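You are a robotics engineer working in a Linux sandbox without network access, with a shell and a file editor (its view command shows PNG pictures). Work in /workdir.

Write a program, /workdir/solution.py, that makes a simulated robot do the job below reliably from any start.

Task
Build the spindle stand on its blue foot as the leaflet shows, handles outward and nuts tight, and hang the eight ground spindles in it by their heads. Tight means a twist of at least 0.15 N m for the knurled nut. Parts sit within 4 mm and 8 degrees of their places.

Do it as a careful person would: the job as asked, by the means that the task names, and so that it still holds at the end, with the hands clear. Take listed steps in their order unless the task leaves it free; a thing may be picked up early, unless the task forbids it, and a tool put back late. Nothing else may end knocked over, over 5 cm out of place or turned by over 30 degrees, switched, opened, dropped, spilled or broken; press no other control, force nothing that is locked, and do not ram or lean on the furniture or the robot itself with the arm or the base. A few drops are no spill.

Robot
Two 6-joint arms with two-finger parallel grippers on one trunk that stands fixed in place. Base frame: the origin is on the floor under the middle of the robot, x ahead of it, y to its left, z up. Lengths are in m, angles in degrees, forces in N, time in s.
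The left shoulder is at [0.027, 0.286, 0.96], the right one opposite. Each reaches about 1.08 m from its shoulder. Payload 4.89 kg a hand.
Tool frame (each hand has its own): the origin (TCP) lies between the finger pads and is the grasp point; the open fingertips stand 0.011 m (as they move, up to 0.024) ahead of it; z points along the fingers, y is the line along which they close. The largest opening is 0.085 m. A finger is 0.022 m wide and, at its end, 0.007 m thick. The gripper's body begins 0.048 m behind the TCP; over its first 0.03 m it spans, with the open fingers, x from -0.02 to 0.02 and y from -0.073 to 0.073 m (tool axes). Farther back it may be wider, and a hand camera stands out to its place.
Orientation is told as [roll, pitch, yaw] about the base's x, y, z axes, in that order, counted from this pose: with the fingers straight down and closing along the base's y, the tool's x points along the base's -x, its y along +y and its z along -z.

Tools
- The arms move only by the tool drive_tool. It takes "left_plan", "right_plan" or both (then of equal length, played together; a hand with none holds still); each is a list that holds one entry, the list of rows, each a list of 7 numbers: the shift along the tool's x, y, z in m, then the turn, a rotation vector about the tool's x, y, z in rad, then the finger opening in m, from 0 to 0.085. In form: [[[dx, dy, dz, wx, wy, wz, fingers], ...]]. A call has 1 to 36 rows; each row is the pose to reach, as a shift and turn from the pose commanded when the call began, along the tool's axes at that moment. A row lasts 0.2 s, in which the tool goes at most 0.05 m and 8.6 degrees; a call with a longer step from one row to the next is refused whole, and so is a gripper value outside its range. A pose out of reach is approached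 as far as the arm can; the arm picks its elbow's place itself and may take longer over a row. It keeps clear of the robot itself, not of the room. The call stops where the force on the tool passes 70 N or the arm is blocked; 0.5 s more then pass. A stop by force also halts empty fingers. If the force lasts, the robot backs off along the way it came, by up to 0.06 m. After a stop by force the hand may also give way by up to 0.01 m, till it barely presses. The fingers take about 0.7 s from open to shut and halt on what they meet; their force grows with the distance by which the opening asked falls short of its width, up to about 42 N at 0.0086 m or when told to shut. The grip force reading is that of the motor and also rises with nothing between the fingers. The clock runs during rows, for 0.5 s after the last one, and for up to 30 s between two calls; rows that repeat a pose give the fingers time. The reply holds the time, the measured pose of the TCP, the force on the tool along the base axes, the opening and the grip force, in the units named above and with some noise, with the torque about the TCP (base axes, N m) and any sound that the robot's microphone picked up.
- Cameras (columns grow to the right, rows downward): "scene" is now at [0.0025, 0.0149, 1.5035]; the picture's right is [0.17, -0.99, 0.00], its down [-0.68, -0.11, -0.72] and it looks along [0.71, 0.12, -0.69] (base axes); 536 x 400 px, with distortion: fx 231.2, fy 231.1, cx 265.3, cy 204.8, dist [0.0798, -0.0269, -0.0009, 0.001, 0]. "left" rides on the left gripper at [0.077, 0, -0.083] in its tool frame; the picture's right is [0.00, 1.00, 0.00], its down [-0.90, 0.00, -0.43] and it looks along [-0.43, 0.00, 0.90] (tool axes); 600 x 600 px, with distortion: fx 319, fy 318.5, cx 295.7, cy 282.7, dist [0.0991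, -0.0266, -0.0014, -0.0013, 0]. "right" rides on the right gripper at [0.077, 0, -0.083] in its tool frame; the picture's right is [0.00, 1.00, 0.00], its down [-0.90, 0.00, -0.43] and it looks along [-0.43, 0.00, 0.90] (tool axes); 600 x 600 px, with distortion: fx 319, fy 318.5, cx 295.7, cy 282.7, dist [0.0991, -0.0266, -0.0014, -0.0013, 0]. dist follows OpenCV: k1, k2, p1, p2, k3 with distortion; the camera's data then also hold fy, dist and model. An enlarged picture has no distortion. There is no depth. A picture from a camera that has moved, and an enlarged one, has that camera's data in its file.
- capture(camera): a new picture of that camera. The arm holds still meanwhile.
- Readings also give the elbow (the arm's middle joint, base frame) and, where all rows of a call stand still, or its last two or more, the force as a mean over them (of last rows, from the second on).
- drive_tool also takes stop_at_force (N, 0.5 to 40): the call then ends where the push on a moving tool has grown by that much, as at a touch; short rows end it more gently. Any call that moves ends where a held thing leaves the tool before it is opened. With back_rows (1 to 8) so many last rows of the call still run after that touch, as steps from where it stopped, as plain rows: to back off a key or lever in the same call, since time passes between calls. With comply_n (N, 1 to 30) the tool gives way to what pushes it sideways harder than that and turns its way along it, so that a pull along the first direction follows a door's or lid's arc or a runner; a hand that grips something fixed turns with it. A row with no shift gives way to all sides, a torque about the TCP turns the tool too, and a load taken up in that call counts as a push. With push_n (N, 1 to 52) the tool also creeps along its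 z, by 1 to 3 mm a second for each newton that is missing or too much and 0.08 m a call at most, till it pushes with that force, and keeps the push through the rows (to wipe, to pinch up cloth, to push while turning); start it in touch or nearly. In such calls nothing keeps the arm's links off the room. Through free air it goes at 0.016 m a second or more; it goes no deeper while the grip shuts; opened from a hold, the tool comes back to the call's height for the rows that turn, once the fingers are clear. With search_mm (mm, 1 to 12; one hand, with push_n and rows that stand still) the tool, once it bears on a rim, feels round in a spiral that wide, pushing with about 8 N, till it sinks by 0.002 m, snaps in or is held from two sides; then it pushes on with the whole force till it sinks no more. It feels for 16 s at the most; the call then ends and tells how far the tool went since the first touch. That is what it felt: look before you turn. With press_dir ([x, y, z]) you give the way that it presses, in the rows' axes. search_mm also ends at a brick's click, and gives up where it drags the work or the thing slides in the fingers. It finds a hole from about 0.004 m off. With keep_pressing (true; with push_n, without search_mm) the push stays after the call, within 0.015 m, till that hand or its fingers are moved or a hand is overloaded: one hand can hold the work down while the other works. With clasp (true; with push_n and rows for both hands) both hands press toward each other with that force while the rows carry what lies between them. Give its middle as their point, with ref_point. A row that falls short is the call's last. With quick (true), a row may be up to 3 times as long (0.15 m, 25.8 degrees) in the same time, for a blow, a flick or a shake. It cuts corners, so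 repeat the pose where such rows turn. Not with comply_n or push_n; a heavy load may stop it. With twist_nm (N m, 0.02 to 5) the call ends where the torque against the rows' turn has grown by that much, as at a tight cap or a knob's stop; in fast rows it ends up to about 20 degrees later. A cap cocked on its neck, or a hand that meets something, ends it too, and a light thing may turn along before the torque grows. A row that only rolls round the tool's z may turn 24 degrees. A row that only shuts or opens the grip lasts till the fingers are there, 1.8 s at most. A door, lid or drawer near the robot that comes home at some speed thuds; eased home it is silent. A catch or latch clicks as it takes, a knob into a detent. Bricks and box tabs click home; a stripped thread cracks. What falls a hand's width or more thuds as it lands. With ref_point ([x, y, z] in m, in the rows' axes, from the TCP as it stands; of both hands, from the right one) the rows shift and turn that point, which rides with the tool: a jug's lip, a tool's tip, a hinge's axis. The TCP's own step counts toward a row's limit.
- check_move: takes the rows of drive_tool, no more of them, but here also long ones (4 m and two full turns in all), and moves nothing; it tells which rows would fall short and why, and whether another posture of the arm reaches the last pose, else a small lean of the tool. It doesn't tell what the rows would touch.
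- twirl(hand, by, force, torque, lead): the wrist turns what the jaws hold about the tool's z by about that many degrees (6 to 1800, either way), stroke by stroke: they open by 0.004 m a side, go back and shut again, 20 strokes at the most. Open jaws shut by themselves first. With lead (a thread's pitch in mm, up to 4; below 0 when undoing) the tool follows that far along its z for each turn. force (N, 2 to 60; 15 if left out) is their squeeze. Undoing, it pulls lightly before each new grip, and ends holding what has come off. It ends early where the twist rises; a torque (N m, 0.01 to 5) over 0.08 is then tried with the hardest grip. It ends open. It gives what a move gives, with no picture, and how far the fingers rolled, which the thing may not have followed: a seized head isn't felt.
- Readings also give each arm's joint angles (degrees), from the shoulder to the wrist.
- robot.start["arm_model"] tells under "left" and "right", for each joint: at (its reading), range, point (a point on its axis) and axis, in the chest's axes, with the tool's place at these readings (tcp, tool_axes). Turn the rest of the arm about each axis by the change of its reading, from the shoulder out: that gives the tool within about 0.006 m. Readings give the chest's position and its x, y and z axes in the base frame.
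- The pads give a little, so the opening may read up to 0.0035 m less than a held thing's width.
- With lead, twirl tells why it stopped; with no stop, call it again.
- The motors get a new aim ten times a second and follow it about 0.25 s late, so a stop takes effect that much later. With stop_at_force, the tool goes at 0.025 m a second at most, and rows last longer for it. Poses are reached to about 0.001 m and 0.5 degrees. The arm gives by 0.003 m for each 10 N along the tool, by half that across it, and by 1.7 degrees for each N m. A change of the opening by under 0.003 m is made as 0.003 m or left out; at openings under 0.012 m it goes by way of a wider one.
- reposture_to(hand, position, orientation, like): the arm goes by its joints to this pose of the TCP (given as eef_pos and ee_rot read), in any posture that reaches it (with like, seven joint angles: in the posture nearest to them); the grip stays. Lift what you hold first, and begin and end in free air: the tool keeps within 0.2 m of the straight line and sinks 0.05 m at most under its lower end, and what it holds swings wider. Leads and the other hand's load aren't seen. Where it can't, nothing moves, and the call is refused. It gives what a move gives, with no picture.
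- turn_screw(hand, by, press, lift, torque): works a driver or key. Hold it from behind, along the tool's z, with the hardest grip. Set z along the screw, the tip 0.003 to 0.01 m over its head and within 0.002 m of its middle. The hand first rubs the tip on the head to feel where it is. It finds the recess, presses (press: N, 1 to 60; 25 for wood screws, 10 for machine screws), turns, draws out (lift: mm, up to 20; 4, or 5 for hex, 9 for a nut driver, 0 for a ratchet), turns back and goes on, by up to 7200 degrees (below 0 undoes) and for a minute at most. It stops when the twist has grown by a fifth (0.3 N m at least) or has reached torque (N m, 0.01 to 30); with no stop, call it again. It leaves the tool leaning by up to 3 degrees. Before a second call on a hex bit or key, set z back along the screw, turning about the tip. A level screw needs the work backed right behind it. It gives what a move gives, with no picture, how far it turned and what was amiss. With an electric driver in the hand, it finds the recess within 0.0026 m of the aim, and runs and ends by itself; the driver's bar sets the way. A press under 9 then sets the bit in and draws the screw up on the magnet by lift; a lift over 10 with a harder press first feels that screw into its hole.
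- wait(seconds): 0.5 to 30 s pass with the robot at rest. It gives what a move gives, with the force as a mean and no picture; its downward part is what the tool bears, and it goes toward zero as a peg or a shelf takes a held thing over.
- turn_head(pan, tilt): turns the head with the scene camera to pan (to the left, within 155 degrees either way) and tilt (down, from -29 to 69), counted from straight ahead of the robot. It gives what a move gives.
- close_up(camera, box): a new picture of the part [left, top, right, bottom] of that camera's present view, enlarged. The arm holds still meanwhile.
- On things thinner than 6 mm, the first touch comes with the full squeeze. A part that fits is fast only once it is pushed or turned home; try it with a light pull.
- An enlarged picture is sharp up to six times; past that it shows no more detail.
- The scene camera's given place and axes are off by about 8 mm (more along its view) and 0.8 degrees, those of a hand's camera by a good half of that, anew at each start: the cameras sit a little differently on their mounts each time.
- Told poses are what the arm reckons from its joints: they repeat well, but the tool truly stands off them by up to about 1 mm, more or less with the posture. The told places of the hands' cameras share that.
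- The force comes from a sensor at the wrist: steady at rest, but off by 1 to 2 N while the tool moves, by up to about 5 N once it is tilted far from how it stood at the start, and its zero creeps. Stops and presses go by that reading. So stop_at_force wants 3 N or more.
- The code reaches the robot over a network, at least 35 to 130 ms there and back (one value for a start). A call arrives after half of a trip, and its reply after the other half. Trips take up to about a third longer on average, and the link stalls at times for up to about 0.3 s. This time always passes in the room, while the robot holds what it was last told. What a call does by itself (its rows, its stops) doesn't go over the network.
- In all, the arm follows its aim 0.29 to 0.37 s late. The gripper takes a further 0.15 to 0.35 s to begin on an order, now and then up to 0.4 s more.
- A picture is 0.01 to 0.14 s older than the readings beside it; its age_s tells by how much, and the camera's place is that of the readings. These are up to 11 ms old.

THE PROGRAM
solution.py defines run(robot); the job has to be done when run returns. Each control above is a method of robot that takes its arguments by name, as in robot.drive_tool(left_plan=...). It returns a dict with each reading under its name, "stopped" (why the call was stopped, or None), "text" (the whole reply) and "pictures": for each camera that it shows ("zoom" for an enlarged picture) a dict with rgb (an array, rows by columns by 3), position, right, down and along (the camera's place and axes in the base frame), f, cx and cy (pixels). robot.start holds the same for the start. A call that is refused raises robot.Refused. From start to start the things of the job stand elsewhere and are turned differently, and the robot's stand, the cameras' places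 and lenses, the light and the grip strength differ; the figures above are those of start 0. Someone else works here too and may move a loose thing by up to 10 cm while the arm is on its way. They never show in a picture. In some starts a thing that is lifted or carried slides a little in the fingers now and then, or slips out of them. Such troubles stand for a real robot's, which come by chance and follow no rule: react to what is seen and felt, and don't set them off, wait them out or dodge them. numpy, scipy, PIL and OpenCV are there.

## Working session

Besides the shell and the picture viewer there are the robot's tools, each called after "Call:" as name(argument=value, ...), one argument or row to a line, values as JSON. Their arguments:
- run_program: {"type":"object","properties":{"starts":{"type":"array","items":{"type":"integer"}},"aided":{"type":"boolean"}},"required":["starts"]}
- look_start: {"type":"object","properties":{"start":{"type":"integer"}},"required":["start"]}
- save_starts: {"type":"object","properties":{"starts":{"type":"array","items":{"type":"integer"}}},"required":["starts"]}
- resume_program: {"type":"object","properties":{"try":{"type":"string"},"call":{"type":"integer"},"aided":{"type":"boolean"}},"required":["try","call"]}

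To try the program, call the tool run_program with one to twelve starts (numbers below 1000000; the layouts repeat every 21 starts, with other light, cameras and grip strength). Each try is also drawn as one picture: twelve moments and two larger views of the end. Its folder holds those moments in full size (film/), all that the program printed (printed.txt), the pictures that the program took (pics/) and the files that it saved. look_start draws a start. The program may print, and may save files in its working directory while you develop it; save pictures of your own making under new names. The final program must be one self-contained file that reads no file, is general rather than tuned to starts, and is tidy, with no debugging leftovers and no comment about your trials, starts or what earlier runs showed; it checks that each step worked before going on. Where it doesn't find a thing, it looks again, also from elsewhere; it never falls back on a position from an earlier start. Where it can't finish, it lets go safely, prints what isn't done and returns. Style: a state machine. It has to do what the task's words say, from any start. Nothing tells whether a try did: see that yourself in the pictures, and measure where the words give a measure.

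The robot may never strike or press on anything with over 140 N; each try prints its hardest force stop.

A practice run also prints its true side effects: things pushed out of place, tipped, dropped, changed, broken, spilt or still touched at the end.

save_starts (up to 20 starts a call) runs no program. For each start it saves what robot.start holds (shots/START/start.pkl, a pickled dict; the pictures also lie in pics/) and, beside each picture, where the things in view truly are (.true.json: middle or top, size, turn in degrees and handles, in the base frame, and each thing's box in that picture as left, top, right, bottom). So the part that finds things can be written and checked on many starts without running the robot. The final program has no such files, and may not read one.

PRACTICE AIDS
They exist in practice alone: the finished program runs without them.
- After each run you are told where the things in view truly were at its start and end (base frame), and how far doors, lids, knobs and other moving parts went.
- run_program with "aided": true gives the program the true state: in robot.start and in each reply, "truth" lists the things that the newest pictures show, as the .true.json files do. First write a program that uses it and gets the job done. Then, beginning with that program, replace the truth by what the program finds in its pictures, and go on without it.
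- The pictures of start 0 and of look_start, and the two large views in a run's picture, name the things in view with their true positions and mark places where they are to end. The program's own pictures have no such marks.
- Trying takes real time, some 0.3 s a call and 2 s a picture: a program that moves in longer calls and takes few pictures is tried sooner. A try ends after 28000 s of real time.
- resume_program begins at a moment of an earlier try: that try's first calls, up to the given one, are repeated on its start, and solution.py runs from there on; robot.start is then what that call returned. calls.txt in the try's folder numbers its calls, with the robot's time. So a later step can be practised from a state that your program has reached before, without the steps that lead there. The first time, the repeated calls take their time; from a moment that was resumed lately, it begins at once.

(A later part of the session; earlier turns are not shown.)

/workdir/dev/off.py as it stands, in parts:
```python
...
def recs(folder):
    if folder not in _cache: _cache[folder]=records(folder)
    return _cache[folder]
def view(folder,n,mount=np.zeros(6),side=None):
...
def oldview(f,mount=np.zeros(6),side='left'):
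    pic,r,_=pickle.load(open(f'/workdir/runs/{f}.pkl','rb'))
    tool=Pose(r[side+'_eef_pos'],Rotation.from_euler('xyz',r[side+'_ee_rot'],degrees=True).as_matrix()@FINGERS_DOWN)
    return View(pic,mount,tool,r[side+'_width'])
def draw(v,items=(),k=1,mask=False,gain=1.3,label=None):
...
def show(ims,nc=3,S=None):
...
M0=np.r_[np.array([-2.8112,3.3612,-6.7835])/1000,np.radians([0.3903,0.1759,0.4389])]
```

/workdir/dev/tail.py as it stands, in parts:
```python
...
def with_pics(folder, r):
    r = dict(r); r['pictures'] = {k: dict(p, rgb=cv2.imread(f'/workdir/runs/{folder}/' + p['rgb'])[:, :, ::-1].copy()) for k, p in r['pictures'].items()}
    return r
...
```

```bash
cd /workdir && cat src/20_view.py
```

```text
# ---------------------------------------------------------------- pictures


class View:
    """A picture with its camera's geometry; `mount` corrects the camera's told pose."""

    def __init__(self, picture, mount=np.zeros(6), tool=None, width=None):
        self.rgb = picture["rgb"]
        self.image = self.rgb.astype(np.float32)
        axes = np.column_stack([picture[name] for name in ("right", "down", "along")])
        self.told = Pose(picture["position"], Rotation.from_matrix(axes).as_matrix())
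        self.f, self.fy = picture["f"], picture.get("fy", picture["f"])
        self.cx, self.cy = picture["cx"], picture["cy"]
        self.dist = np.array(picture.get("dist", np.zeros(5)), float)
        self.tool, self.width = tool, width
        self.correct(mount)
        self.clear = self.beside_fingers()

    def correct(self, mount, shift=0.0):
        self.pose = (self.told @ Pose(mount[:3], rotation(mount[3:]))).shifted(shift)

    def project(self, points):
        d = (np.asarray(points) - self.pose.p) @ self.pose.R
        depth = np.maximum(d[..., 2], 1e-3)
        x, y = d[..., 0] / depth, d[..., 1] / depth
        k1, k2, p1, p2, k3 = self.dist
        r = np.minimum(x * x + y * y, 2.0)
        gain = 1 + r * (k1 + r * (k2 + r * k3))
        return np.stack([self.cx + self.f * (x * gain + 2 * p1 * x * y + p2 * (r + 2 * x * x)),
                         self.cy + self.fy * (y * gain + p1 * (r + 2 * y * y) + 2 * p2 * x * y)], -1)

    def ray(self, pixel):
        matrix = np.array([[self.f, 0, self.cx], [0, self.fy, self.cy], [0, 0, 1]])
        flat = cv2.undistortPointsIter(np.array(pixel, float).reshape(-1, 1, 2), matrix, self.dist,
                                       None, None, (3, 30, 1e-9)).reshape(-1, 2)
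        return (np.c_[flat, np.ones(len(flat))] @ self.pose.R.T).reshape(np.shape(pixel)[:-1] + (3,))

    def at_height(self, pixel, z):
        ray = self.ray(pixel)
        return self.pose.p + ray * (z - self.pose.p[2]) / ray[..., 2:]

    def pixels_per_metre(self, point):
        return self.f / max((point - self.pose.p) @ self.pose.R[:, 2], 0.03)

    def beside_fingers(self):
        """1 where the picture is not covered by its own hand, else 0."""
        clear = np.ones(self.rgb.shape[:2], np.uint8)
        if self.tool is not None:
            for piece in gripper_pieces(self.width):
                pixels = np.clip(self.project(self.tool(piece)), -2e4, 2e4).astype(np.int32)
                cv2.fillConvexPoly(clear, cv2.convexHull(pixels), 0)
        return clear

    def shows(self, pixels):
        return sample(self.clear, pixels, cv2.INTER_NEAREST) > 0

    def smooth(self, sigma):
        return cv2.GaussianBlur(self.image, (0, 0), max(float(sigma), 0.6))


def gripper_pieces(width):
    """Corner points of convex pieces that enclose the gripper, in the tool's frame."""
    lead, half = fingertip_lead(width), width / 2

    def slab(outline, depth):
        return np.array([[x, y, z] for y, z in outline for x in (-depth, depth)])

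    pieces = [slab([(y, z) for y in (-0.043, 0.043) for z in (-0.06, -0.085)], 0.033)]
    for side in (np.array([1, 1, 1]), np.array([1, -1, 1])):
        pad = [(half - 0.0003, lead + 0.001), (half + 0.009, lead + 0.001),
               (half - 0.0003, lead - 0.039), (half + 0.012, lead - 0.039)]
        back = [(half + 0.004, lead - 0.025), (half + 0.016, lead - 0.025), (half + 0.004, lead - 0.05),
                (half + 0.033, lead - 0.046), (half + 0.031, lead - 0.058)]
        link = [(half + 0.001, lead - 0.039), (half + 0.014, lead - 0.037), (0.005, -0.07), (0.02, -0.08)]
        knuckle = [(half + 0.03, lead - 0.044), (half + 0.01, lead - 0.05), (0.069, -0.07), (0.03, -0.085)]
        pieces += [slab(outline, depth) * side for outline, depth in
                   ((pad, 0.012), (back, 0.012), (link, 0.021), (knuckle, 0.012))]
    return pieces


def sample(image, pixels, how=cv2.INTER_LINEAR):
    """The image's values at an array of pixels; 0 outside."""
    flat = np.reshape(pixels, (-1, 2)).astype(np.float32)
    padded = np.vstack([flat, np.zeros((-len(flat) % 1024, 2), np.float32)]).reshape(-1, 1024, 2)
    values = cv2.remap(image, padded, None, how, borderMode=cv2.BORDER_CONSTANT)
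    return values.reshape((-1,) + image.shape[2:])[:len(flat)].reshape(np.shape(pixels)[:-1] + image.shape[2:])


# ---------------------------------------------------------------- fitting edges


class Edges:
    """Points on a part's edges, each with the edge's direction and a direction across it.

    `sign` is 1 where the picture grows brighter in the across direction, 0 where any change counts.
    """

    def __init__(self, points, along, across, sign=0):
        self.points = np.reshape(points, (-1, 3))
        self.along = np.broadcast_to(along, self.points.shape)
        self.across = np.broadcast_to(across, self.points.shape)
        self.sign = np.broadcast_to(sign, len(self.points))

    def __getitem__(self, keep):
        return Edges(self.points[keep], self.along[keep], self.across[keep], self.sign[keep])

    def placed(self, pose):
        return Edges(pose(self.points), self.along @ pose.R.T, self.across @ pose.R.T, self.sign)


def joined(parts):
    return Edges(*(np.concatenate([getattr(part, name) for part in parts])
                   for name in ("points", "along", "across", "sign")))


def segment(a, b, across, count, sign=0):
    a, b = np.array(a, float), np.array(b, float)
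    share = (np.arange(count)[:, None] + 1.0) / (count + 1)
    return Edges(a + (b - a) * share, unit(b - a), unit(across), sign)


def rectangle(centre, half_x, half_y, count, sign=0):
    sides = [(X * half_x, Y * half_y), (-X * half_x, Y * half_y), (Y * half_y, X * half_x), (-Y * half_y, X * half_x)]
    return joined([segment(centre + out - run, centre + out + run, out, count, sign) for out, run in sides])


def circle(centre, radius, count, sign=0):
    angles = np.arange(count) * 2 * np.pi / count
    out = np.c_[np.cos(angles), np.sin(angles), np.zeros(count)]
    return Edges(centre + radius * out, np.cross(Z, out), out, sign)


def rod_outline(eye, radius, low, high, count, centre=(0, 0, 0)):
    """The two sides of a cylinder along z, as seen from `eye`."""
    towards = level(eye - centre)
    forward = min(radius / max(norm(towards), 1e-6), 0.9)
    sides = [forward * unit(towards) + side * np.sqrt(1 - forward ** 2) * np.cross(Z, unit(towards))
             for side in (-1, 1)]
    return joined([segment(centre + radius * out + low * Z, centre + radius * out + high * Z, out, count)
                   for out in sides])


def bar_outline(eye, half, low, high, count):
    """The two outer edges of a square bar along z, as seen from `eye`."""
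    corners = half * np.array([[1, 1, 0], [1, -1, 0], [-1, 1, 0], [-1, -1, 0]])
    aside = np.cross(Z, unit(level(eye)))
    bearing = unit(corners - level(eye)) @ aside
    return joined([segment(corners[k] + low * Z, corners[k] + high * Z, out, count)
                   for k, out in ((bearing.argmax(), aside), (bearing.argmin(), -aside))])


def contrast(before, after, sign):
    """The relative change of colour across edges."""
    change = (after - before) / (0.5 * (after + before).mean(-1, keepdims=True) + 12.0)
    return np.where(sign == 0, np.sqrt((change ** 2).mean(-1)), change.mean(-1) * sign)


class Trace:
    """The edges that a picture shows within `reach` of the places where a model expects them."""

    def __init__(self, view, edges, reach, choices):
        self.view = view
        self.pixels = view.project(edges.points)
        along = unit(view.project(edges.points + 1e-4 * edges.along) - self.pixels)
        self.normal = along[:, ::-1] * [-1, 1]
        outward = view.project(edges.points + 1e-4 * edges.across) - self.pixels
        self.normal *= np.where((outward * self.normal).sum(1) < 0, -1, 1)[:, None]
        self.scale = view.pixels_per_metre(edges.points.mean(0))
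        span = max(reach * self.scale, 1.5)
        step = max(0.5, span / 14)
        offsets = step * np.arange(-np.ceil(span / step) - 5, np.ceil(span / step) + 6)
        across = self.pixels[:, None] + self.normal[:, None] * offsets[:, None]
        image = view.smooth(0.6 * step)
        profile = np.mean([sample(image, across + k * max(1, step) * along[:, None]) for k in range(-2, 3)], 0)
        profile = gaussian_filter1d(profile, 1.0, axis=1)
        strength = contrast(profile[:, 2:-6], profile[:, 6:-2], edges.sign[:, None])
        left, middle, right = strength[:, :-2], strength[:, 1:-1], strength[:, 2:]
        peak = (middle >= left) & (middle > right) & (middle > 0.03) & view.shows(across[:, 5:-5])
        peak &= middle > 0.25 * (middle * peak).max(1, keepdims=True)
        fine = offsets[5:-5] + step * 0.5 * (left - right) / np.minimum(left - 2 * middle + right, -1e-9)
        best = np.argsort(-middle * peak, axis=1)[:, :choices]
        self.found = np.where(np.take_along_axis(peak, best, 1), np.take_along_axis(fine, best, 1), np.inf)
        self.visible = view.shows(across[:, [3, len(offsets) // 2, -4]]).sum(1) >= 2

    def misses(self, points):
        """For each model point, the distance (m) to the nearest edge found for it; inf for none."""
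        moved = ((self.view.project(points) - self.pixels) * self.normal).sum(1)
        gaps = moved[:, None] - self.found
        return gaps[np.arange(len(gaps)), np.abs(gaps).argmin(1)] / self.scale


def robust_solve(misses, x, spread):
    """Least squares that shrugs off outliers; `spread` is how far each unknown may be from 0."""
    x, free = x.copy(), np.nonzero(spread)[0]
    for _ in range(5):
        r = misses(x)
        use = np.isfinite(r)
        if use.sum() < 6:
            break
        r = r[use]
        nudges = np.eye(len(x))[free] * spread * 1e-4
        J = np.clip(np.column_stack([(misses(x + nudge)[use] - r) / 1e-4 for nudge in nudges]), -1, 1)
        sigma = max(1.5 * np.median(np.abs(r)), 5e-5)
        weight = 1 / (1 + (r / (2 * sigma)) ** 2) ** 2 / (3 * sigma) ** 2
        curvature = J.T @ (J * weight[:, None]) + np.eye(len(free))
        x[free] -= spread[free] * np.linalg.solve(curvature, J.T @ (weight * r) + x[free] / spread[free])
    return x


def leeway(x=0.0, y=0.0, z=0.0, roll=0.0, pitch=0.0, yaw=0.0):
    """How far a pose may be off, along and about its own axes."""
    return np.r_[x, y, z, np.radians([roll, pitch, yaw])]


def displaced(pose, x):
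    return pose @ Pose(x[:3], rotation(x[3:6]))


def seen_from(view, shape, pose):
    return shape(pose.inverse()(view.pose.p))


def agreement(views, shape, pose, within=0.0005):
    """The share of a shape's visible edge points that the pictures bear out."""
    hits = total = count = 0
    for view in views:
        edges = seen_from(view, shape, pose).placed(pose)
        trace = Trace(view, edges, 2 * within, 3)
        near = np.abs(trace.misses(edges.points)) < max(within, 0.7 / trace.scale)
        hits, total, count = hits + (near & trace.visible).sum(), total + trace.visible.sum(), count + len(near)
    return hits / max(total, 0.3 * count)


def refine(views, shape, pose, spread, reaches=(0.003, 0.0015, 0.0008)):
    """Fit a shape's edges to the pictures, starting from a pose that is off by about `spread`."""
    x = np.zeros(6)
    for stage, reach in enumerate(reaches):
        now = displaced(pose, x)
        models = [seen_from(view, shape, now) for view in views]
        traces = [Trace(view, model.placed(now), reach, 3 if stage else 1) for view, model in zip(views, models)]
        x = robust_solve(lambda x: np.concatenate([trace.misses(displaced(pose, x)(model.points))
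                                                   for trace, model in zip(traces, models)]), x, spread)
    return displaced(pose, x)


def scan(views, shape, pose, reach, turn=0.0, step=0.0015, axes=(X, Y, Z)):
    """The best place for a shape on a grid: shifted along two of its axes, turned about the third."""
    first, second, third = (pose.R @ axis for axis in axes)
    run = np.arange(-round(reach / step), round(reach / step) + 1) * step
    shifts = (run[:, None, None] * first + run[None, :, None] * second).reshape(-1, 3)
    models = [seen_from(view, shape, pose) for view in views]
    images = [view.smooth(0.45 * step * view.pixels_per_metre(pose.p)) for view in views]
    arm = max(np.linalg.norm(np.cross(models[0].points, axes[2]), axis=1).max(), step)
    turns = int(np.ceil(np.radians(turn) * arm / step))
    best = (-1.0, pose)
    for angle in np.arange(-turns, turns + 1) * step / arm:
        turned, score = pose.turned(third * angle), 0.0
        for view, model, image in zip(views, models, images):
            edges = model.placed(turned)
            places = edges.points + shifts[:, None]
            before, after = (view.project(places + k * 0.7 * step * edges.across) for k in (-1, 1))
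            strength = np.clip(contrast(sample(image, before), sample(image, after), edges.sign), 0, 0.35)
            score = score + np.where(view.shows(before) & view.shows(after), strength, 0.04).mean(1)
        if score.max() > best[0]:
            best = (score.max(), turned.shifted(shifts[score.argmax()]))
    return best[1]


# ---------------------------------------------------------------- colours and maps


def tints(rgb):
    """Red and blue against green (logarithms), and the brightness."""
    rgb = rgb.astype(np.float32) + 4
    return np.log(rgb[..., 0] / rgb[..., 1]), np.log(rgb[..., 2] / rgb[..., 1]), rgb.mean(-1)


def is_blue(rgb):
    red, blue, _ = tints(rgb)
    return (red < -0.25) & (blue > 0.15)


def is_green(rgb):
    red, blue, _ = tints(rgb)
    return (red < -0.3) & (blue < -0.1)


def is_yellow(rgb):
    red, blue, _ = tints(rgb)
    return (blue < -0.5) & (blue + 1.2 * red < -0.36) & (red > -0.12)


def is_wood(rgb):
    red, blue, _ = tints(rgb)
    return (red > 0.11) & (red - blue > 0.45) & ~is_yellow(rgb)


class Plan:
    """A square piece of a level plane, seen from above; rows run along x and columns along y."""

    def __init__(self, centre, half, cell):
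        self.cell = cell
        run = np.arange(-round(half / cell), round(half / cell) + 1) * cell
        self.points = centre + run[:, None, None] * X + run[None, :, None] * Y

    def colours(self, view):
        """The colour of each cell in a picture, and whether the picture shows that cell."""
        pixels = view.project(self.points)
        middle = self.points[len(self.points) // 2, len(self.points) // 2]
        image = view.smooth(0.3 * self.cell * view.pixels_per_metre(middle))
        ahead = (self.points - view.pose.p) @ view.pose.R[:, 2] > 0.03
        return sample(image, pixels), view.shows(pixels) & ahead

    def votes(self, views, test):
        """From 1 where the pictures show the colour to -1 where they do not; 0 where none shows."""
        total = shown = 0.0
        for view in views:
            colours, seen = self.colours(view)
            total, shown = total + seen * (2.0 * test(colours) - 1), shown + seen
        return (total / np.maximum(shown, 1)).astype(np.float32)

    def stencil(self, boxes, yaw, margin=0.0):
        """A mask of boxes (x, y, half length, half width), turned by yaw, on this plan's grid."""
        radius = max(np.hypot(abs(x) + a + margin, abs(y) + b + margin) for x, y, a, b in boxes)
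        local = Plan(np.zeros(3), radius, self.cell).points @ about(Z, yaw)
        return np.any([(np.abs(local[..., 0] - x) <= a + margin) & (np.abs(local[..., 1] - y) <= b + margin)
                       for x, y, a, b in boxes], axis=0).astype(np.float32)

    def match(self, votes, boxes, yaws, rim):
        """The pose at which the boxes hold the colour and a rim round them does not, and its score."""
        best = (-np.inf, None)
        for yaw in yaws:
            outer, inner = self.stencil(boxes, yaw, rim), self.stencil(boxes, yaw)
            inner = np.pad(inner, (len(outer) - len(inner)) // 2)
            kernel = 0.6 * inner / inner.sum() - 0.4 * (outer - inner) / (outer - inner).sum()
            score = cv2.filter2D(votes, -1, kernel, borderType=cv2.BORDER_CONSTANT)
            cell = np.unravel_index(score.argmax(), score.shape)
            if score[cell] > best[0]:
                best = (float(score[cell]), Pose(self.points[cell], about(Z, yaw)))
        return best[1], best[0]
```

```bash
cd /workdir && cat src/30_arm.py && cat dev/tail.py dev/off.py dev/build.sh dev/t.py
```

```text
# ---------------------------------------------------------------- arms

ROW_SHIFT, ROW_TURN, ROW_ROLL, MOST_ROWS = 0.045, 8.0, 20.0, 36
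FULL_OPEN = 0.085
MOVING_JOINTS = [0, 1, 3, 4, 5, 6]


def fingertip_lead(width):
    """How far the fingertips stand ahead of the TCP at this opening."""
    return float(np.interp(width, [0, 0.02, 0.04, 0.06, 0.085], [0.024, 0.0237, 0.0218, 0.0182, 0.011]))


class Link:
    """The calls to the robot; keeps the newest of every reading."""

    def __init__(self, robot):
        self.robot = robot
        self.readings = dict(robot.start)

    def call(self, name, **arguments):
        try:
            reply = getattr(self.robot, name)(**arguments)
        except self.robot.Refused as refusal:
            raise Setback(f"{name} was refused: {refusal}")
        self.readings.update(reply)
        return reply


class Arm:
    """One arm: its kinematics, its moves and its camera."""

    def __init__(self, link, side):
        self.link, self.side = link, side
        model = link.robot.start["arm_model"][side]
        chest = np.array(link.robot.start["chest position"])
        self.q0 = np.radians(model["at"])[MOVING_JOINTS]
        self.limits = np.radians(model["range"])[MOVING_JOINTS]
        self.points = np.array(model["point"])[MOVING_JOINTS] + chest
        self.axes = unit(np.array(model["axis"])[MOVING_JOINTS])
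        self.tool0 = Pose(np.array(model["tcp"]) + chest,
                          Rotation.from_matrix(np.array(model["tool_axes"]).T).as_matrix())
        self.base = level(self.points[0])
        self.opening = FULL_OPEN
        self.mount = np.zeros(6)

    def reading(self, name):
        return np.array(self.link.readings[f"{self.side}_{name}"], float)

    @property
    def pose(self):
        turn = Rotation.from_euler("xyz", self.reading("ee_rot"), degrees=True).as_matrix()
        return Pose(self.reading("eef_pos"), turn @ FINGERS_DOWN)

    @property
    def joints(self):
        return np.radians(self.reading("joint angles"))[MOVING_JOINTS]

    @property
    def width(self):
        return float(self.reading("width"))

    @property
    def force(self):
        return self.reading("force")

    def forward(self, q):
        """The tool's pose, and a point and the axis of each joint, at joint angles q."""
        frame, points, axes = Pose(np.zeros(3)), [], []
        for point, axis, change in zip(self.points, self.axes, q - self.q0):
            points.append(frame(point))
            axes.append(frame.R @ axis)
            turn = rotation(axis * change)
            frame = frame @ Pose(point - turn @ point, turn)
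        return frame @ self.tool0, np.array(points), np.array(axes)

    def solve(self, goal, q):
        """Joint angles for a pose, followed on from q; None if it is out of reach."""
        q = q.copy()
        for _ in range(60):
            tool, points, axes = self.forward(q)
            error = np.r_[goal.p - tool.p, 0.3 * cv2.Rodrigues(goal.R @ tool.R.T)[0].ravel()]
            if norm(error) < 2e-4:
                return q
            J = np.vstack([np.cross(axes, tool.p - points).T, 0.3 * axes.T])
            step = np.linalg.solve(J.T @ J + 1e-5 * np.eye(6), J.T @ error)
            q += step * min(1.0, 0.35 / np.abs(step).max())
            q[2] = max(q[2], self.limits[2, 0])
        return None

    def posture(self, goal):
        """Joint angles that reach a pose with some room to every limit, or None."""
        start = self.tool0.turned(swing(self.tool0.R[:, 2], goal.R[:, 2]))
        q = self.solve(Pose(goal.p, start.R), self.q0)
        q = None if q is None else self.solve(goal, q)
        if q is None:
            return None
        q[5] = wrap(q[5], 2 * np.pi)
        room = np.radians([5, 5, 14, 5, 5, 6])
        inside = (q > self.limits[:, 0] + room) & (q < self.limits[:, 1] - room)
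        return q if inside.all() and abs(np.sin(q[4])) > 0.25 else None

    def reaches(self, *goals):
        return all(self.posture(goal) is not None for goal in goals)

    def drive(self, poses, origin=None, openings=None, **options):
        """Play poses as rows, counted from `origin` (by default from where the tool is)."""
        origin = origin or self.pose
        openings = openings or [self.opening] * len(poses)
        back = origin.inverse()
        rows = [[float(v) for v in (*back(pose.p), *rotation_vector(back.R @ pose.R), opening)]
                for pose, opening in zip(poses, openings)]
        self.opening = openings[-1]
        return self.link.call("drive_tool", **{f"{self.side}_plan": [rows]}, **options)

    def line(self, start, goal, step=ROW_SHIFT):
        """Poses along a straight way; the hand rolls the way round that its last joint allows."""
        lean = swing(start.R[:, 2], goal.R[:, 2])
        rest = (rotation(lean) @ start.R).T @ goal.R
        roll = heading(rest[:, 0])
        if abs(roll) > 1 or norm(goal.p - start.p) > 0.1:
            q = self.solve(start, self.joints)
            q = None if q is None else self.solve(Pose(goal.p, rotation(lean) @ start.R), q)
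            if q is not None:
                sense = np.sign(self.axes[5] @ self.tool0.R[:, 2])
                last = np.degrees(q[5])
                roll = sense * (wrap(last + sense * roll) - last)
        distance, leaning = norm(goal.p - start.p), np.degrees(norm(lean))
        only_rolls = distance < 1e-6 and leaning < 1e-4
        turns = np.hypot(leaning, roll) / (ROW_ROLL if only_rolls else ROW_TURN)
        count = int(max(1, np.ceil(distance / step), np.ceil(turns)))
        return [Pose(start.p + (goal.p - start.p) * t, rotation(lean * t) @ start.R @ about(Z, roll * t))
                for t in np.arange(1, count + 1) / count]

    def move(self, *goals, opening=None, step=ROW_SHIFT, rest=0):
        """Go through free air by way of the goals; a stop is a setback."""
        if opening is not None:
            self.opening = opening
        origin, poses = self.pose, []
        for goal in goals:
            poses += self.line(poses[-1] if poses else origin, goal, step)
        poses += poses[-1:] * rest
        while poses:
            turned = [norm(rotation_vector(origin.R.T @ pose.R)) > 2.9 for pose in poses[:MOST_ROWS]]
            count = turned.index(True) if any(turned) else len(turned)
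            reply = self.drive(poses[:count], origin)
            if reply["stopped"]:
                raise Setback(f"the {self.side} arm was stopped: {reply['stopped']}")
            origin, poses = poses[count - 1], poses[count:]
        if norm(self.pose.p - goals[-1].p) > 0.012:
            raise Setback(f"the {self.side} arm fell short of its goal")

    def shift(self, shift, step=0.02, **options):
        """Shift the commanded pose; returns whether the call was stopped."""
        origin = self.pose
        count = int(np.clip(np.ceil(norm(shift) / step), 1, MOST_ROWS))
        poses = [origin.shifted(np.asarray(shift) * k / count) for k in range(1, count + 1)]
        return bool(self.drive(poses, origin, **options)["stopped"])

    def settle(self, goal, point=(0, 0, 0), within=0.0004, tries=4):
        """Bring a point that rides with the tool closely to where the goal pose puts it."""
        for _ in range(tries):
            pose = self.pose
            error = goal(point) - pose(point)
            askew = np.degrees(norm(rotation_vector(goal.R @ pose.R.T)))
            if askew > 0.6 or norm(error) > 0.004:
                self.move(goal, step=0.02)
            elif norm(error) > within:
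                self.shift(error)
            else:
                break

    def grip(self, opening):
        """Open or shut the fingers in place; returns the width that they come to."""
        pose = self.pose
        self.drive([pose], pose, [opening])
        return self.width

    def look(self):
        picture = self.link.call("capture", camera=self.side)["pictures"][self.side]
        return View(picture, self.mount, self.pose, self.width)

    def camera(self):
        """The geometry of the camera's present view, without taking a picture."""
        first = self.link.robot.start
        turn = Rotation.from_euler("xyz", first[f"{self.side}_ee_rot"], degrees=True).as_matrix()
        moved = self.pose @ Pose(first[f"{self.side}_eef_pos"], turn @ FINGERS_DOWN).inverse()
        picture = dict(first["pictures"][self.side])
        picture.update({name: moved.R @ picture[name] for name in ("right", "down", "along")},
                       position=moved(picture["position"]))
        return View(picture, self.mount, self.pose, self.width)

    def look_at(self, points, margin=12):
        """An enlarged picture that shows these points."""
        camera = self.camera()
        pixels = camera.project(np.reshape(points, (-1, 3)))
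        low, high = pixels.min(0) - margin, pixels.max(0) + margin
        size = np.array(camera.rgb.shape[1::-1])
        side = float(np.clip((high - low).max(), 100, size.min()))
        corner = np.clip((low + high - side) / 2, 0, size - side)
        box = [int(v) for v in (*corner, *(corner + side))]
        picture = self.link.call("close_up", camera=self.side, box=box)["pictures"]["zoom"]
        return View(picture, self.mount, self.pose, self.width)

# ======== development only
import pickle, os, time as _time
np.set_printoptions(precision=4, suppress=True, linewidth=200)
class Recorder:
    def __init__(s, robot):
        s._r = robot; s.start = robot.start; s.Refused = robot.Refused; s.n = 0; s.log = []
        s._save('start', {}, robot.start)
    def _save(s, name, kw, r):
        r = dict(r); pics = {}
        for k, p in r.get('pictures', {}).items():
            p = dict(p); f = f'i{s.n:04d}_{k}.png'; cv2.imwrite(f, p['rgb'][:, :, ::-1]); p['rgb'] = f; pics[k] = p
        r['pictures'] = pics
        with open('rec.pkl', 'ab') as f: pickle.dump((s.n, name, kw, r), f)
    def __getattr__(s, name):
        def f(**kw):
            try: r = getattr(s._r, name)(**kw)
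            except s.Refused as e:
                with open('rec.pkl', 'ab') as g: pickle.dump((s.n, 'refused', kw, {'text': str(e)}), g)
                raise
            s.n += 1; s._save(name, kw, r)
            x = extra(r)
            if x and name != 'close_up' and (not x.startswith('stopped in row') or '|' in x): print(f'   [{s.n} {name}]', x[:400])
            return r
        return f
def extra(r):
    skip = ('left_', 'right_', 'clock', 'chest', 'head', 'left joints', 'right joints', 'pictures', 'truth', 'taken')
    return ' | '.join(l for l in r['text'].split('\n') if l and not l.startswith(skip))
def info(a, tag=''):
    l = a.link.readings; d = a.side
    print(f"{tag:12s}#{a.link.robot.n} t={l['clock']} p={l[d+'_eef_pos']} r={l[d+'_ee_rot']} F={l[d+'_force']} T={l[d+'_wrist_torque']} w={l[d+'_width']} g={l[d+'_gripper_force']}", 'STOP' if l['stopped'] else '')
def truth(link, name):
    return [(t['centre'], t['yaw'], t['tilt']) for t in link.readings.get('truth') or [] if name in t['name']]
def records(folder):
    out = []
    with open(f'/workdir/runs/{folder}/rec.pkl', 'rb') as f:
        while True:
            try: out.append(pickle.load(f))
            except EOFError: return out
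def with_pics(folder, r):
    r = dict(r); r['pictures'] = {k: dict(p, rgb=cv2.imread(f'/workdir/runs/{folder}/' + p['rgb'])[:, :, ::-1].copy()) for k, p in r['pictures'].items()}
    return r
class Resumed:
    def __init__(s, robot, folder):
        s._r = robot; s.now = robot.start; s.start = with_pics(folder, records(folder)[0][3]); s.Refused = robot.Refused
    def __getattr__(s, n): return getattr(s._r, n)
def resumed(robot, folder, n):
    r = Resumed(robot, folder); rec = Recorder(r); rec.n = n; link = Link(rec); link.readings.update(r.now)
    return link
"""offline helpers: exec the sources, load recorded views"""
import glob,sys,time
exec(''.join(open(f).read() for f in sorted(glob.glob('/workdir/src/*.py')))+open('/workdir/dev/tail.py').read())
_cache={}
def recs(folder):
    if folder not in _cache: _cache[folder]=records(folder)
    return _cache[folder]
def view(folder,n,mount=np.zeros(6),side=None):
    for k,name,kw,r in recs(folder):
        if k==n and r.get('pictures'):
            side=side or kw.get('camera'); r=with_pics(folder,r)
            pic=r['pictures'].get('zoom') or r['pictures'][side]
            if side=='scene': v=View(pic)
            else:
                tool=Pose(r[side+'_eef_pos'],Rotation.from_euler('xyz',r[side+'_ee_rot'],degrees=True).as_matrix()@FINGERS_DOWN)
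                v=View(pic,mount,tool,r[side+'_width'])
            v.reply=r; return v
def oldview(f,mount=np.zeros(6),side='left'):
    pic,r,_=pickle.load(open(f'/workdir/runs/{f}.pkl','rb'))
    tool=Pose(r[side+'_eef_pos'],Rotation.from_euler('xyz',r[side+'_ee_rot'],degrees=True).as_matrix()@FINGERS_DOWN)
    return View(pic,mount,tool,r[side+'_width'])
def draw(v,items=(),k=1,mask=False,gain=1.3,label=None):
    im=np.clip(v.rgb*gain,0,255).astype(np.uint8)
    if mask: im[cv2.morphologyEx(v.clear,cv2.MORPH_GRADIENT,np.ones((2,2),np.uint8))>0]=(0,255,255)
    im=cv2.resize(im,None,fx=k,fy=k,interpolation=cv2.INTER_CUBIC)
    for j,it in enumerate(items):
        P=seen_from(v,it[0],it[1]).placed(it[1]).points if isinstance(it,tuple) else np.reshape(it,(-1,3))
        for u in np.clip(v.project(P),-1e3,1e4): cv2.circle(im,(int(round(((u[0]+.5)*k-.5)*16)),int(round(((u[1]+.5)*k-.5)*16))),16,[(255,0,0),(0,255,0),(255,0,255)][j%3],-1,cv2.LINE_AA,4)
    im=np.ascontiguousarray(im[::-1,::-1])
    if label: cv2.putText(im,str(label),(4,16),0,0.5,(255,255,255),1)
    return im
def show(ims,nc=3,S=None):
    S=S or max(max(i.shape[:2]) for i in ims); a=[]
    for im in ims:
        if im.ndim==2: im=np.dstack([im]*3)
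        im=np.clip(im,0,255).astype(np.uint8); k=S/max(im.shape[:2])
        if k!=1: im=cv2.resize(im,None,fx=k,fy=k,interpolation=cv2.INTER_AREA if k<1 else cv2.INTER_CUBIC)
        c=np.zeros((S,S,3),np.uint8); c[:im.shape[0],:im.shape[1]]=im[:S,:S]; a.append(c)
    while len(a)%nc: a.append(np.zeros((S,S,3),np.uint8))
    cv2.imwrite('/workdir/pics/m.png',np.vstack([np.hstack(a[i:i+nc]) for i in range(0,len(a),nc)])[:,:,::-1])
M0=np.r_[np.array([-2.8112,3.3612,-6.7835])/1000,np.radians([0.3903,0.1759,0.4389])]
#!/bin/bash
cd /workdir; cat src/*.py dev/tail.py "$@" > solution.py; python3 -m py_compile solution.py
exec(open('/workdir/dev/off.py').read())
vs=[view('006_start0',n,M0) for n in (24,26,31)]
ims=[draw(v,mask=True,gain=2) for v in vs]
rv=[oldview(f'003_start0/{n}',side='right') for n in ('r3','r4')]
pl=Plan(np.array([0.8,-0.18,0.75]),0.2,0.001)
for v in [vs[0],rv[0]]:
    c,s=pl.colours(v); c=c*1.5; c[~s]=0; c[::50]+=40; c[:,::50]+=40; ims.append(c[::-1,::-1])
pl=Plan(np.array([0.8,0.45,0.75]),0.2,0.001)
c,s=pl.colours(oldview('005_start0/pl3',M0)); c=c*1.5; c[~s]=0; c[::50]+=40; c[:,::50]+=40; ims.append(c[::-1,::-1])
show(ims,3,600)
```

```bash
cd /workdir && python3 - <<'EOF'
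import re
s=open('dev/off.py').read()
s=s.replace("""    for k,name,kw,r in recs(folder):
        if k==n and r.get('pictures'):
            side=side or kw.get('camera'); r=with_pics(folder,r)
""","""    acc={}
    for k,name,kw,r in recs(folder):
        acc.update(r)
        if k==n and r.get('pictures'):
            side=side or kw.get('camera'); r=with_pics(folder,acc)
""")
open('dev/off.py','w').write(s)
EOF
python3 dev/t.py; ls shots/0 shots/0/pics runs/003_start0 runs/005_start0 runs/007_start0; cat shots/0/pics/000_scene.true.json | head -c 3000
```

```text
runs/003_start0:
calls.txt
film
film.png
l1.pkl
l1.png
l2.pkl
l2.png
l3.pkl
l3.png
leaf.pkl
leaf.png
pics
printed.txt
r1.pkl
r1.png
r2.pkl
r2.png
r2z.pkl
r2z.png
r3.pkl
r3.png
r4.pkl
r4.png
solution.py

runs/005_start0:
after.pkl
after.png
calls.txt
cl0.pkl
cl0.png
cl1.pkl
cl1.png
cl2.pkl
cl2.png
cl3.pkl
cl3.png
cl4.pkl
cl4.png
cl5.pkl
cl5.png
cl6.pkl
cl6.png
cl7.pkl
cl7.png
cl8.pkl
cl8.png
film
film.png
h0.pkl
h0.png
h1.pkl
h1.png
hz0.pkl
hz0.png
hz1.pkl
hz1.png
pics
pl0.pkl
pl0.png
pl1.pkl
pl1.png
pl2.pkl
pl2.png
pl3.pkl
pl3.png
plz0.pkl
plz0.png
plz1.pkl
plz1.png
plz2.pkl
plz2.png
plz3.pkl
plz3.png
printed.txt
s0.pkl
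s0.png
s0z.pkl
s0z.png
solution.py

runs/007_start0:
calls.txt
film
film.png
i0000_left.png
i0000_right.png
i0000_scene.png
i0052_left.png
i0057_left.png
i0064_left.png
i0065_zoom.png
i0067_zoom.png
i0069_zoom.png
i0072_left.png
i0074_left.png
i0081_left.png
i0088_left.png
i0089_zoom.png
i0091_zoom.png
i0093_zoom.png
i0096_left.png
i0098_left.png
i0105_left.png
i0112_left.png
i0113_zoom.png
i0115_zoom.png
i0117_zoom.png
i0120_left.png
i0122_left.png
i0124_left.png
i0125_scene.png
i0131_left.png
i0133_left.png
i0135_left.png
i0137_left.png
i0140_left.png
i0143_left.png
i0146_left.png
i0147_zoom.png
pics
printed.txt
rec.pkl
solution.py

shots/0:
pics
start.pkl

shots/0/pics:
000_left.json
000_left.png
000_left.true.json
000_right.json
000_right.png
000_right.true.json
000_scene.json
000_scene.png
000_scene.true.json
{"time_s": 0.0, "things": [{"name": "stand foot", "centre": [0.812, 0.118, 0.757], "size": [0.25, 0.16, 0.034], "yaw": -110.0, "tilt": 0, "foot_top_z": [0.74, 0.774], "box": [245, 181, 305, 220]}, {"name": "hole plate", "centre": [0.883, 0.45, 0.775], "size": [0.216, 0.128, 0.006], "yaw": -84.0, "tilt": 0, "foot_top_z": [0.772, 0.778], "box": [189, 170, 233, 188]}, {"name": "lifting handle", "centre": [0.703, 0.542, 0.754], "size": [0.05, 0.124, 0.011], "yaw": -136.0, "tilt": 0, "foot_top_z": [0.749, 0.76], "box": [167, 194, 194, 208]}, {"name": "lifting handle", "centre": [0.737, 0.363, 0.754], "size": [0.05, 0.124, 0.011], "yaw": -84.0, "tilt": 0, "foot_top_z": [0.749, 0.76], "box": [213, 193, 226, 213]}, {"name": "stand leg", "centre": [0.77, -0.094, 0.83], "size": [0.012, 0.012, 0.16], "yaw": -89.0, "tilt": 0, "foot_top_z": [0.75, 0.91], "box": [319, 183, 327, 208]}, {"name": "stand leg", "centre": [0.772, -0.154, 0.83], "size": [0.012, 0.012, 0.16], "yaw":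 -89.0, "tilt": 0, "foot_top_z": [0.75, 0.91], "box": [332, 184, 341, 209]}, {"name": "stand leg", "centre": [0.773, -0.214, 0.83], "size": [0.012, 0.012, 0.16], "yaw": -89.0, "tilt": 0, "foot_top_z": [0.75, 0.91], "box": [347, 186, 357, 210]}, {"name": "stand leg", "centre": [0.775, -0.274, 0.83], "size": [0.012, 0.012, 0.16], "yaw": -89.0, "tilt": 0, "foot_top_z": [0.75, 0.91], "box": [361, 187, 373, 212]}, {"name": "ground spindle", "centre": [0.89, -0.069, 0.772], "size": [0.012, 0.012, 0.14], "yaw": -89.0, "tilt": 90, "foot_top_z": [0.766, 0.778], "box": [314, 180, 316, 199]}, {"name": "ground spindle", "centre": [0.89, -0.101, 0.772], "size": [0.012, 0.012, 0.14], "yaw": -89.0, "tilt": 90, "foot_top_z": [0.766, 0.778], "box": [320, 181, 323, 195]}, {"name": "ground spindle", "centre": [0.891, -0.133, 0.772], "size": [0.012, 0.012, 0.14], "yaw": -89.0, "tilt": 90, "foot_top_z": [0.766, 0.778], "box": [327, 182, 330, 201]}, {"name": "ground spindle", "centre": [0.892, -0.165, 0.772], "size": [0.012, 0.012, 0.14], "yaw": -89.0, "tilt": 90, "foot_top_z": [0.766, 0.778], "box": [333, 182, 336, 198]}, {"name": "ground spindle", "centre": [0.893, -0.197, 0.772], "size": [0.012, 0.012, 0.14], "yaw": -89.0, "tilt": 90, "foot_top_z": [0.766, 0.778], "box": [340, 182, 344, 202]}, {"name": "ground spindle", "centre": [0.893, -0.229, 0.772], "size": [0.012, 0.012, 0.14], "yaw": -89.0, "tilt": 90, "foot_top_z": [0.766, 0.778], "box": [347, 183, 351, 199]}, {"name": "ground spindle", "centre": [0.894, -0.261, 0.772], "size": [0.012, 0.012, 0.14], "yaw": -89.0, "tilt": 90, "foot_top_z": [0.766, 0.778], "box": [353, 184, 359, 204]}, {"name": "ground spindle", "centre": [0.895, -0.293, 0.772], "size": [0.012, 0.012, 0.14], "yaw": -89.0, "tilt": 90, "foot_top_z": [0.766, 0.778], "box":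 [360, 184, 366, 201]}]}
```

View /workdir/start0/pics/000_scene.png

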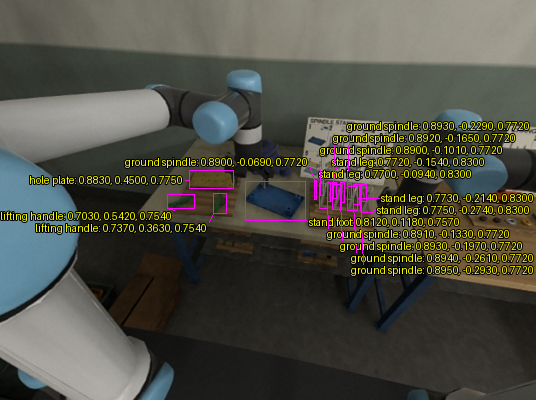

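View /workdir/pics/m.png

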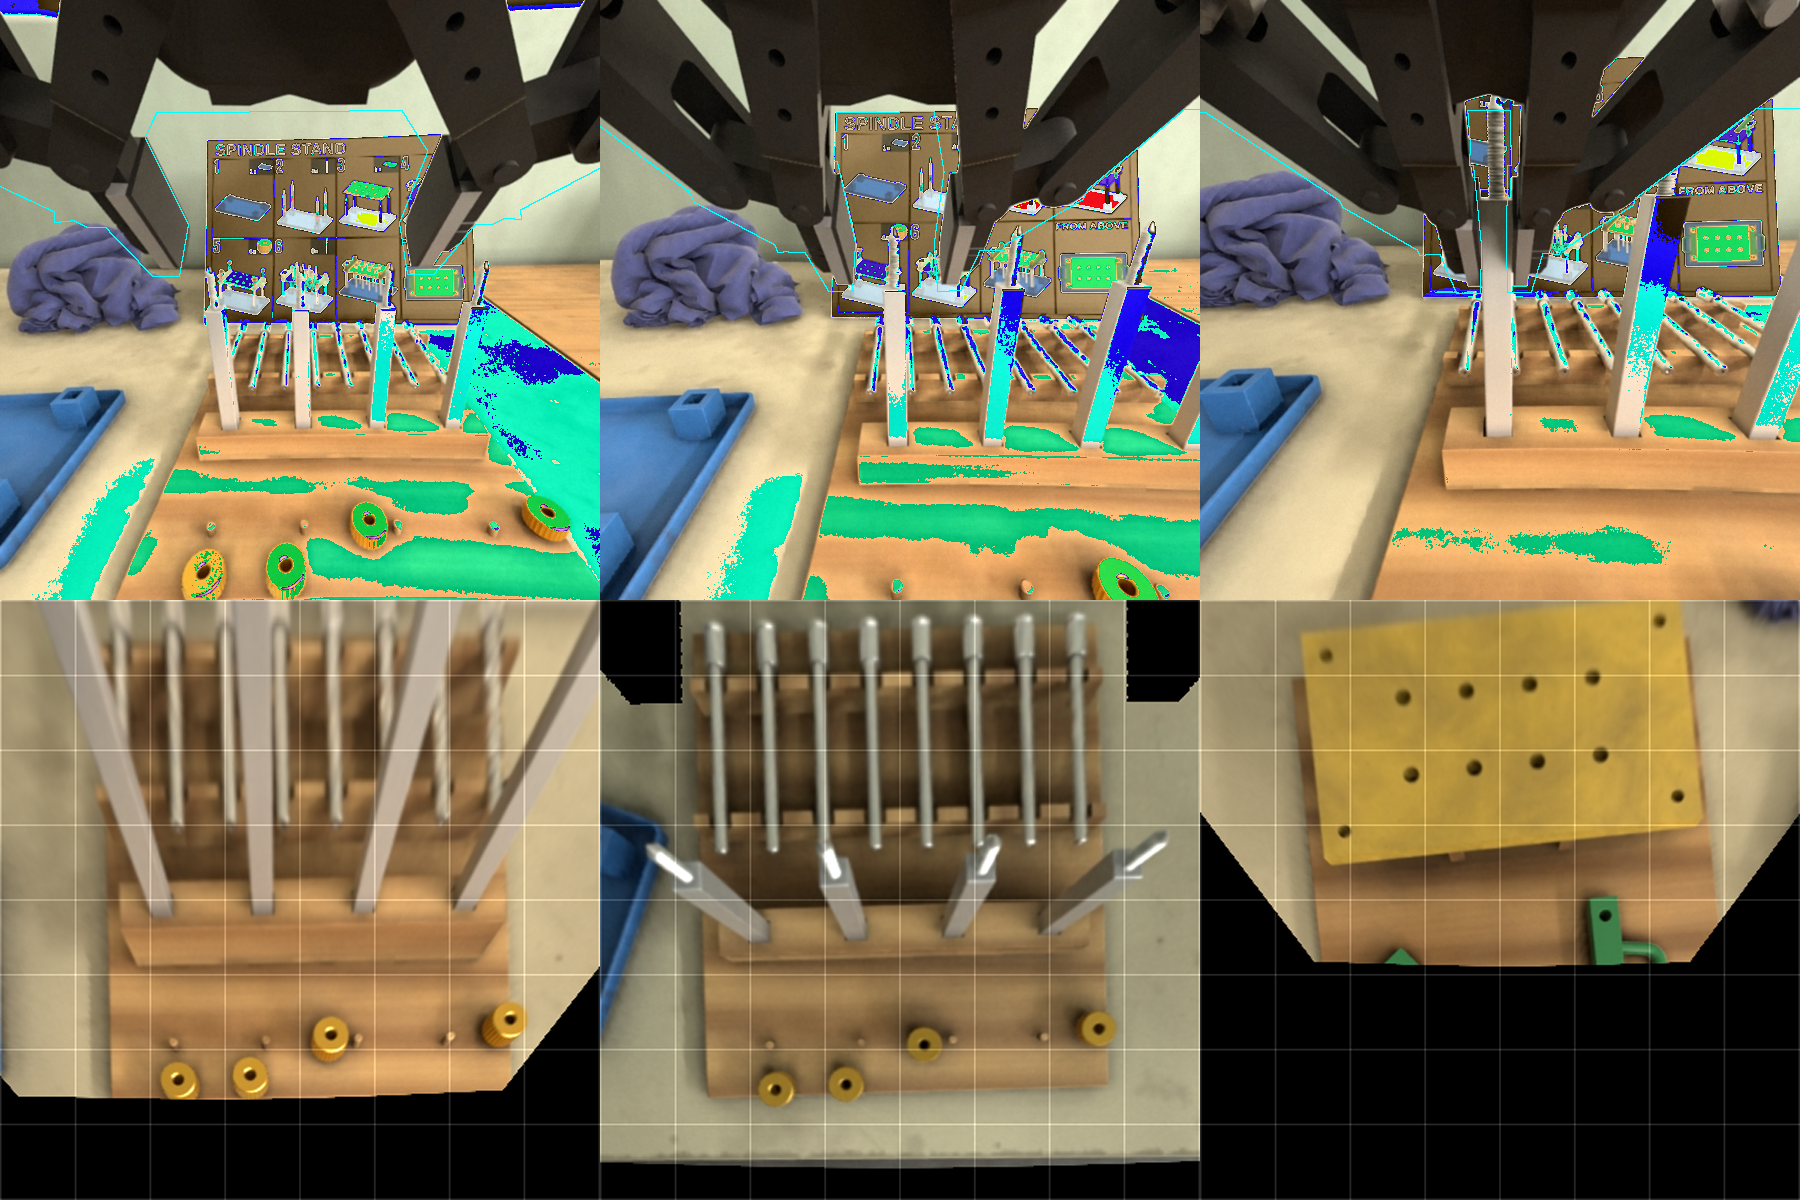

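View /workdir/runs/003_start0/leaf.png

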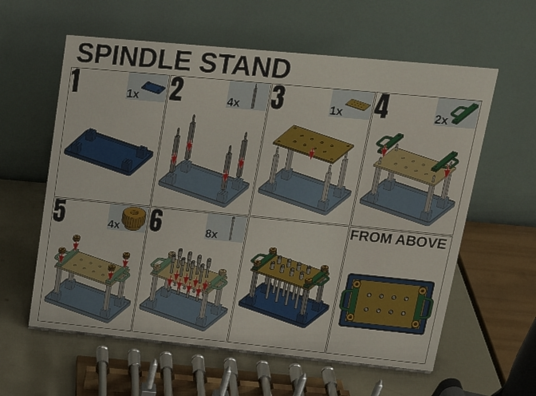

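```bash
cd /workdir && sed -i 's/im=np.clip(v.rgb\*gain,0,255)/im=np.clip(v.image*gain,0,255)/' dev/off.py && cat dev/m2.py dev/e1.py && python3 - <<'EOF'
exec(open('/workdir/dev/off.py').read())
ims=[draw(oldview('005_start0/'+n,M0),gain=1.6,label=n) for n in ('cl0','cl1','s0z','hz0','plz0')]
ims+= [draw(oldview('003_start0/r2z',side='right'),gain=1.6)]
ims+= [draw(view('007_start0',n,M0),gain=1.6,label=n) for n in (65,67,113)]
show(ims,3,560)
EOF
```

```text
import sys; sys.path.insert(0,'dev')
from vis0 import *
d='runs/005_start0/'; cal=np.load('dev/cal0L.npy')
for pre in ['pl','plz']:
  V=[View(load(d+f'{pre}{k}.pkl')[0],cal) for k in range(4)]
  def model(x,i):
    Ps=[];Ns=[];pol=[]
    def add(PN,p): Ps.append(PN[0]);Ns.append(PN[1]);pol.extend([p]*len(PN[0]))
    for sx in(-1,1):
        for sy in(-1,1):
            add(circle([sx*x[4],sy*x[5],0],x[6]),1)
            add(circle([sx*x[7],sy*x[9],0],x[10]),1)
            add(circle([sx*x[8],sy*x[9],0],x[10]),1)
    add(rect([0,0,0],x[11],x[12],20,0.9),0)
    R=rz(x[3]); return np.vstack(Ps)@R.T+x[:3],np.vstack(Ns)@R.T,np.array(pol)
  x=np.r_[0.883,0.45,0.778,-84,0.095,0.05,0.0035,0.018,0.054,0.024,0.0045,0.108,0.064]
  x,sd=fit(V,model,x,[8,5,3,2],[.002]*3+[1]+[.003]*9)
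  print(x[:4],x[4:]*1000)
im=draw(V[1],model(x,1)[0])
V=[View(load(d+f'hz{k}.pkl')[0],cal) for k in range(2)]
def model(x,i):
    Ps=[];Ns=[];pol=[]
    def add(PN,p): Ps.append(PN[0]);Ns.append(PN[1]);pol.extend([p]*len(PN[0]))
    for sy in(-1,1): add(circle([0,sy*x[4],0],x[5]),1)
    add(rect([0,0,0],x[6],x[7],12,0.9),0)
    R=rz(x[3]); return np.vstack(Ps)@R.T+x[:3],np.vstack(Ns)@R.T,np.array(pol)
c=np.array([0.737,0.363,0.76])+rz(-84)@[-0.016,0,0]
x,sd=fit(V,model,np.r_[c,-84,0.05,0.0035,0.009,0.062],[8,5,3,2],[.002]*3+[1]+[.003]*4)
print(x[:4],x[4:]*1000, rz(84)@(x[:3]-[0.737,0.363,0.76]))
cv2.imwrite('pics/m.png',np.hstack([im[200:1000],draw(V[1],model(x,1)[0])[200:1000]]))
def run(robot):
    robot=Recorder(robot); link=Link(robot); L=Arm(link,'left'); R=Arm(link,'right')
    L.mount=np.r_[np.array([-2.8112,3.3612,-6.7835])/1000,np.radians([0.3903,0.1759,0.4389])]
    off=np.array([0.0012,-0.0026,-0.0008])
    R.move(Pose([0.45,-0.4,1.05],tool_axes()))
    def foot():
        L.look(); c,y,_=truth(link,'foot')[0]; print('foot',c,y)
        return Pose(at_height(c,0.774)+off,about(Z,y))
    F=Pose([0.812,0.118,0.774]+off,about(Z,-110))
    for k in range(3):
        s=F([-0.095,-0.05,0])
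        L.move(Pose(s+[0,0,0.12],tool_axes(F.yaw+90)),opening=0.045); F=foot()
        s=F([-0.095,-0.05,0])
        for h in (0.09,0.06,0.035):
            L.move(Pose(s+[0,0,h],tool_axes(F.yaw+90))); G=foot()
            if norm(G.p-F.p)>0.003: F=G; break
        else: break
    L.shift([0,0,-0.03],stop_at_force=8); info(L,'down')
    L.grip(0); info(L,'grip')
    held=F.inverse()@L.pose
    for T in [Pose([0.77,0.15,F.p[2]],about(Z,-55)),Pose([0.75,0.15,F.p[2]],about(Z,-90))]:
        ps=[Pose(F.p+(T.p-F.p)*t,about(Z,F.yaw+(T.yaw-F.yaw)*t))@held for t in np.arange(1,17)/16]
        L.drive(ps[:8]); info(L,'slide'); L.drive(ps[8:],ps[7]); info(L,'slide'); F=T
    L.shift([0,0,0.004]); link.call('wait',seconds=1); info(L,'lift'); L.shift([0,0,-0.004])
    L.grip(0.045); L.shift([0,0,0.12]); L.move(Pose([0.75,0.15,0.93],tool_axes()),opening=0.085); F=foot()
    # legs
    leg=np.array([0.770,-0.094,0.88])+off
    T=tool_axes(1,40)
    L.move(Pose([0.70,0.1,0.98],T),Pose(leg+[-0.09,-0.06,0.07],T),opening=0.085); L.look()
    g=leg-[0,0,0.015]-T[:,2]*0.008
    L.move(Pose(g-T[:,2]*0.06,T),opening=0.035); L.look(); L.look_at([leg+[0,0,0.03],leg-[0,0,0.11]])
    L.settle(Pose(g-T[:,2]*0.04,T)); L.shift(T[:,2]*0.04,stop_at_force=6); info(L,'at leg')
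    L.grip(0); info(L,'grip'); L.look()
    tip=L.pose.inverse()(leg-[0,0,0.13]); up=L.pose.R.T@Z
    L.shift([0,0,0.04],step=0.01); info(L,'lifted'); link.call('wait',seconds=1); info(L,'w'); L.look()
    s=F([0.095,0.05,0]); print(s)
    T=tool_axes(F.yaw+90,40)
    L.move(Pose(s+[0,0,0.03]-T@tip,T)); L.settle(Pose(s+[0,0,0.003]-T@tip,T),tip); info(L,'above'); L.look(); L.look_at([s],30)
    L.shift([0,0,-0.012],stop_at_force=4); info(L,'touch'); L.look_at([s],30)
    r=L.drive([L.pose]*2,push_n=10,search_mm=4,press_dir=[float(v) for v in L.pose.R.T@-Z]); info(L,'search'); L.look_at([s],30)
    L.shift([0,0,-0.035],stop_at_force=10); info(L,'home'); L.look_at([s],30)
    L.grip(0.035); L.shift(-T[:,2]*0.06); L.look(); print(truth(link,'leg'),truth(link,'foot'))
```

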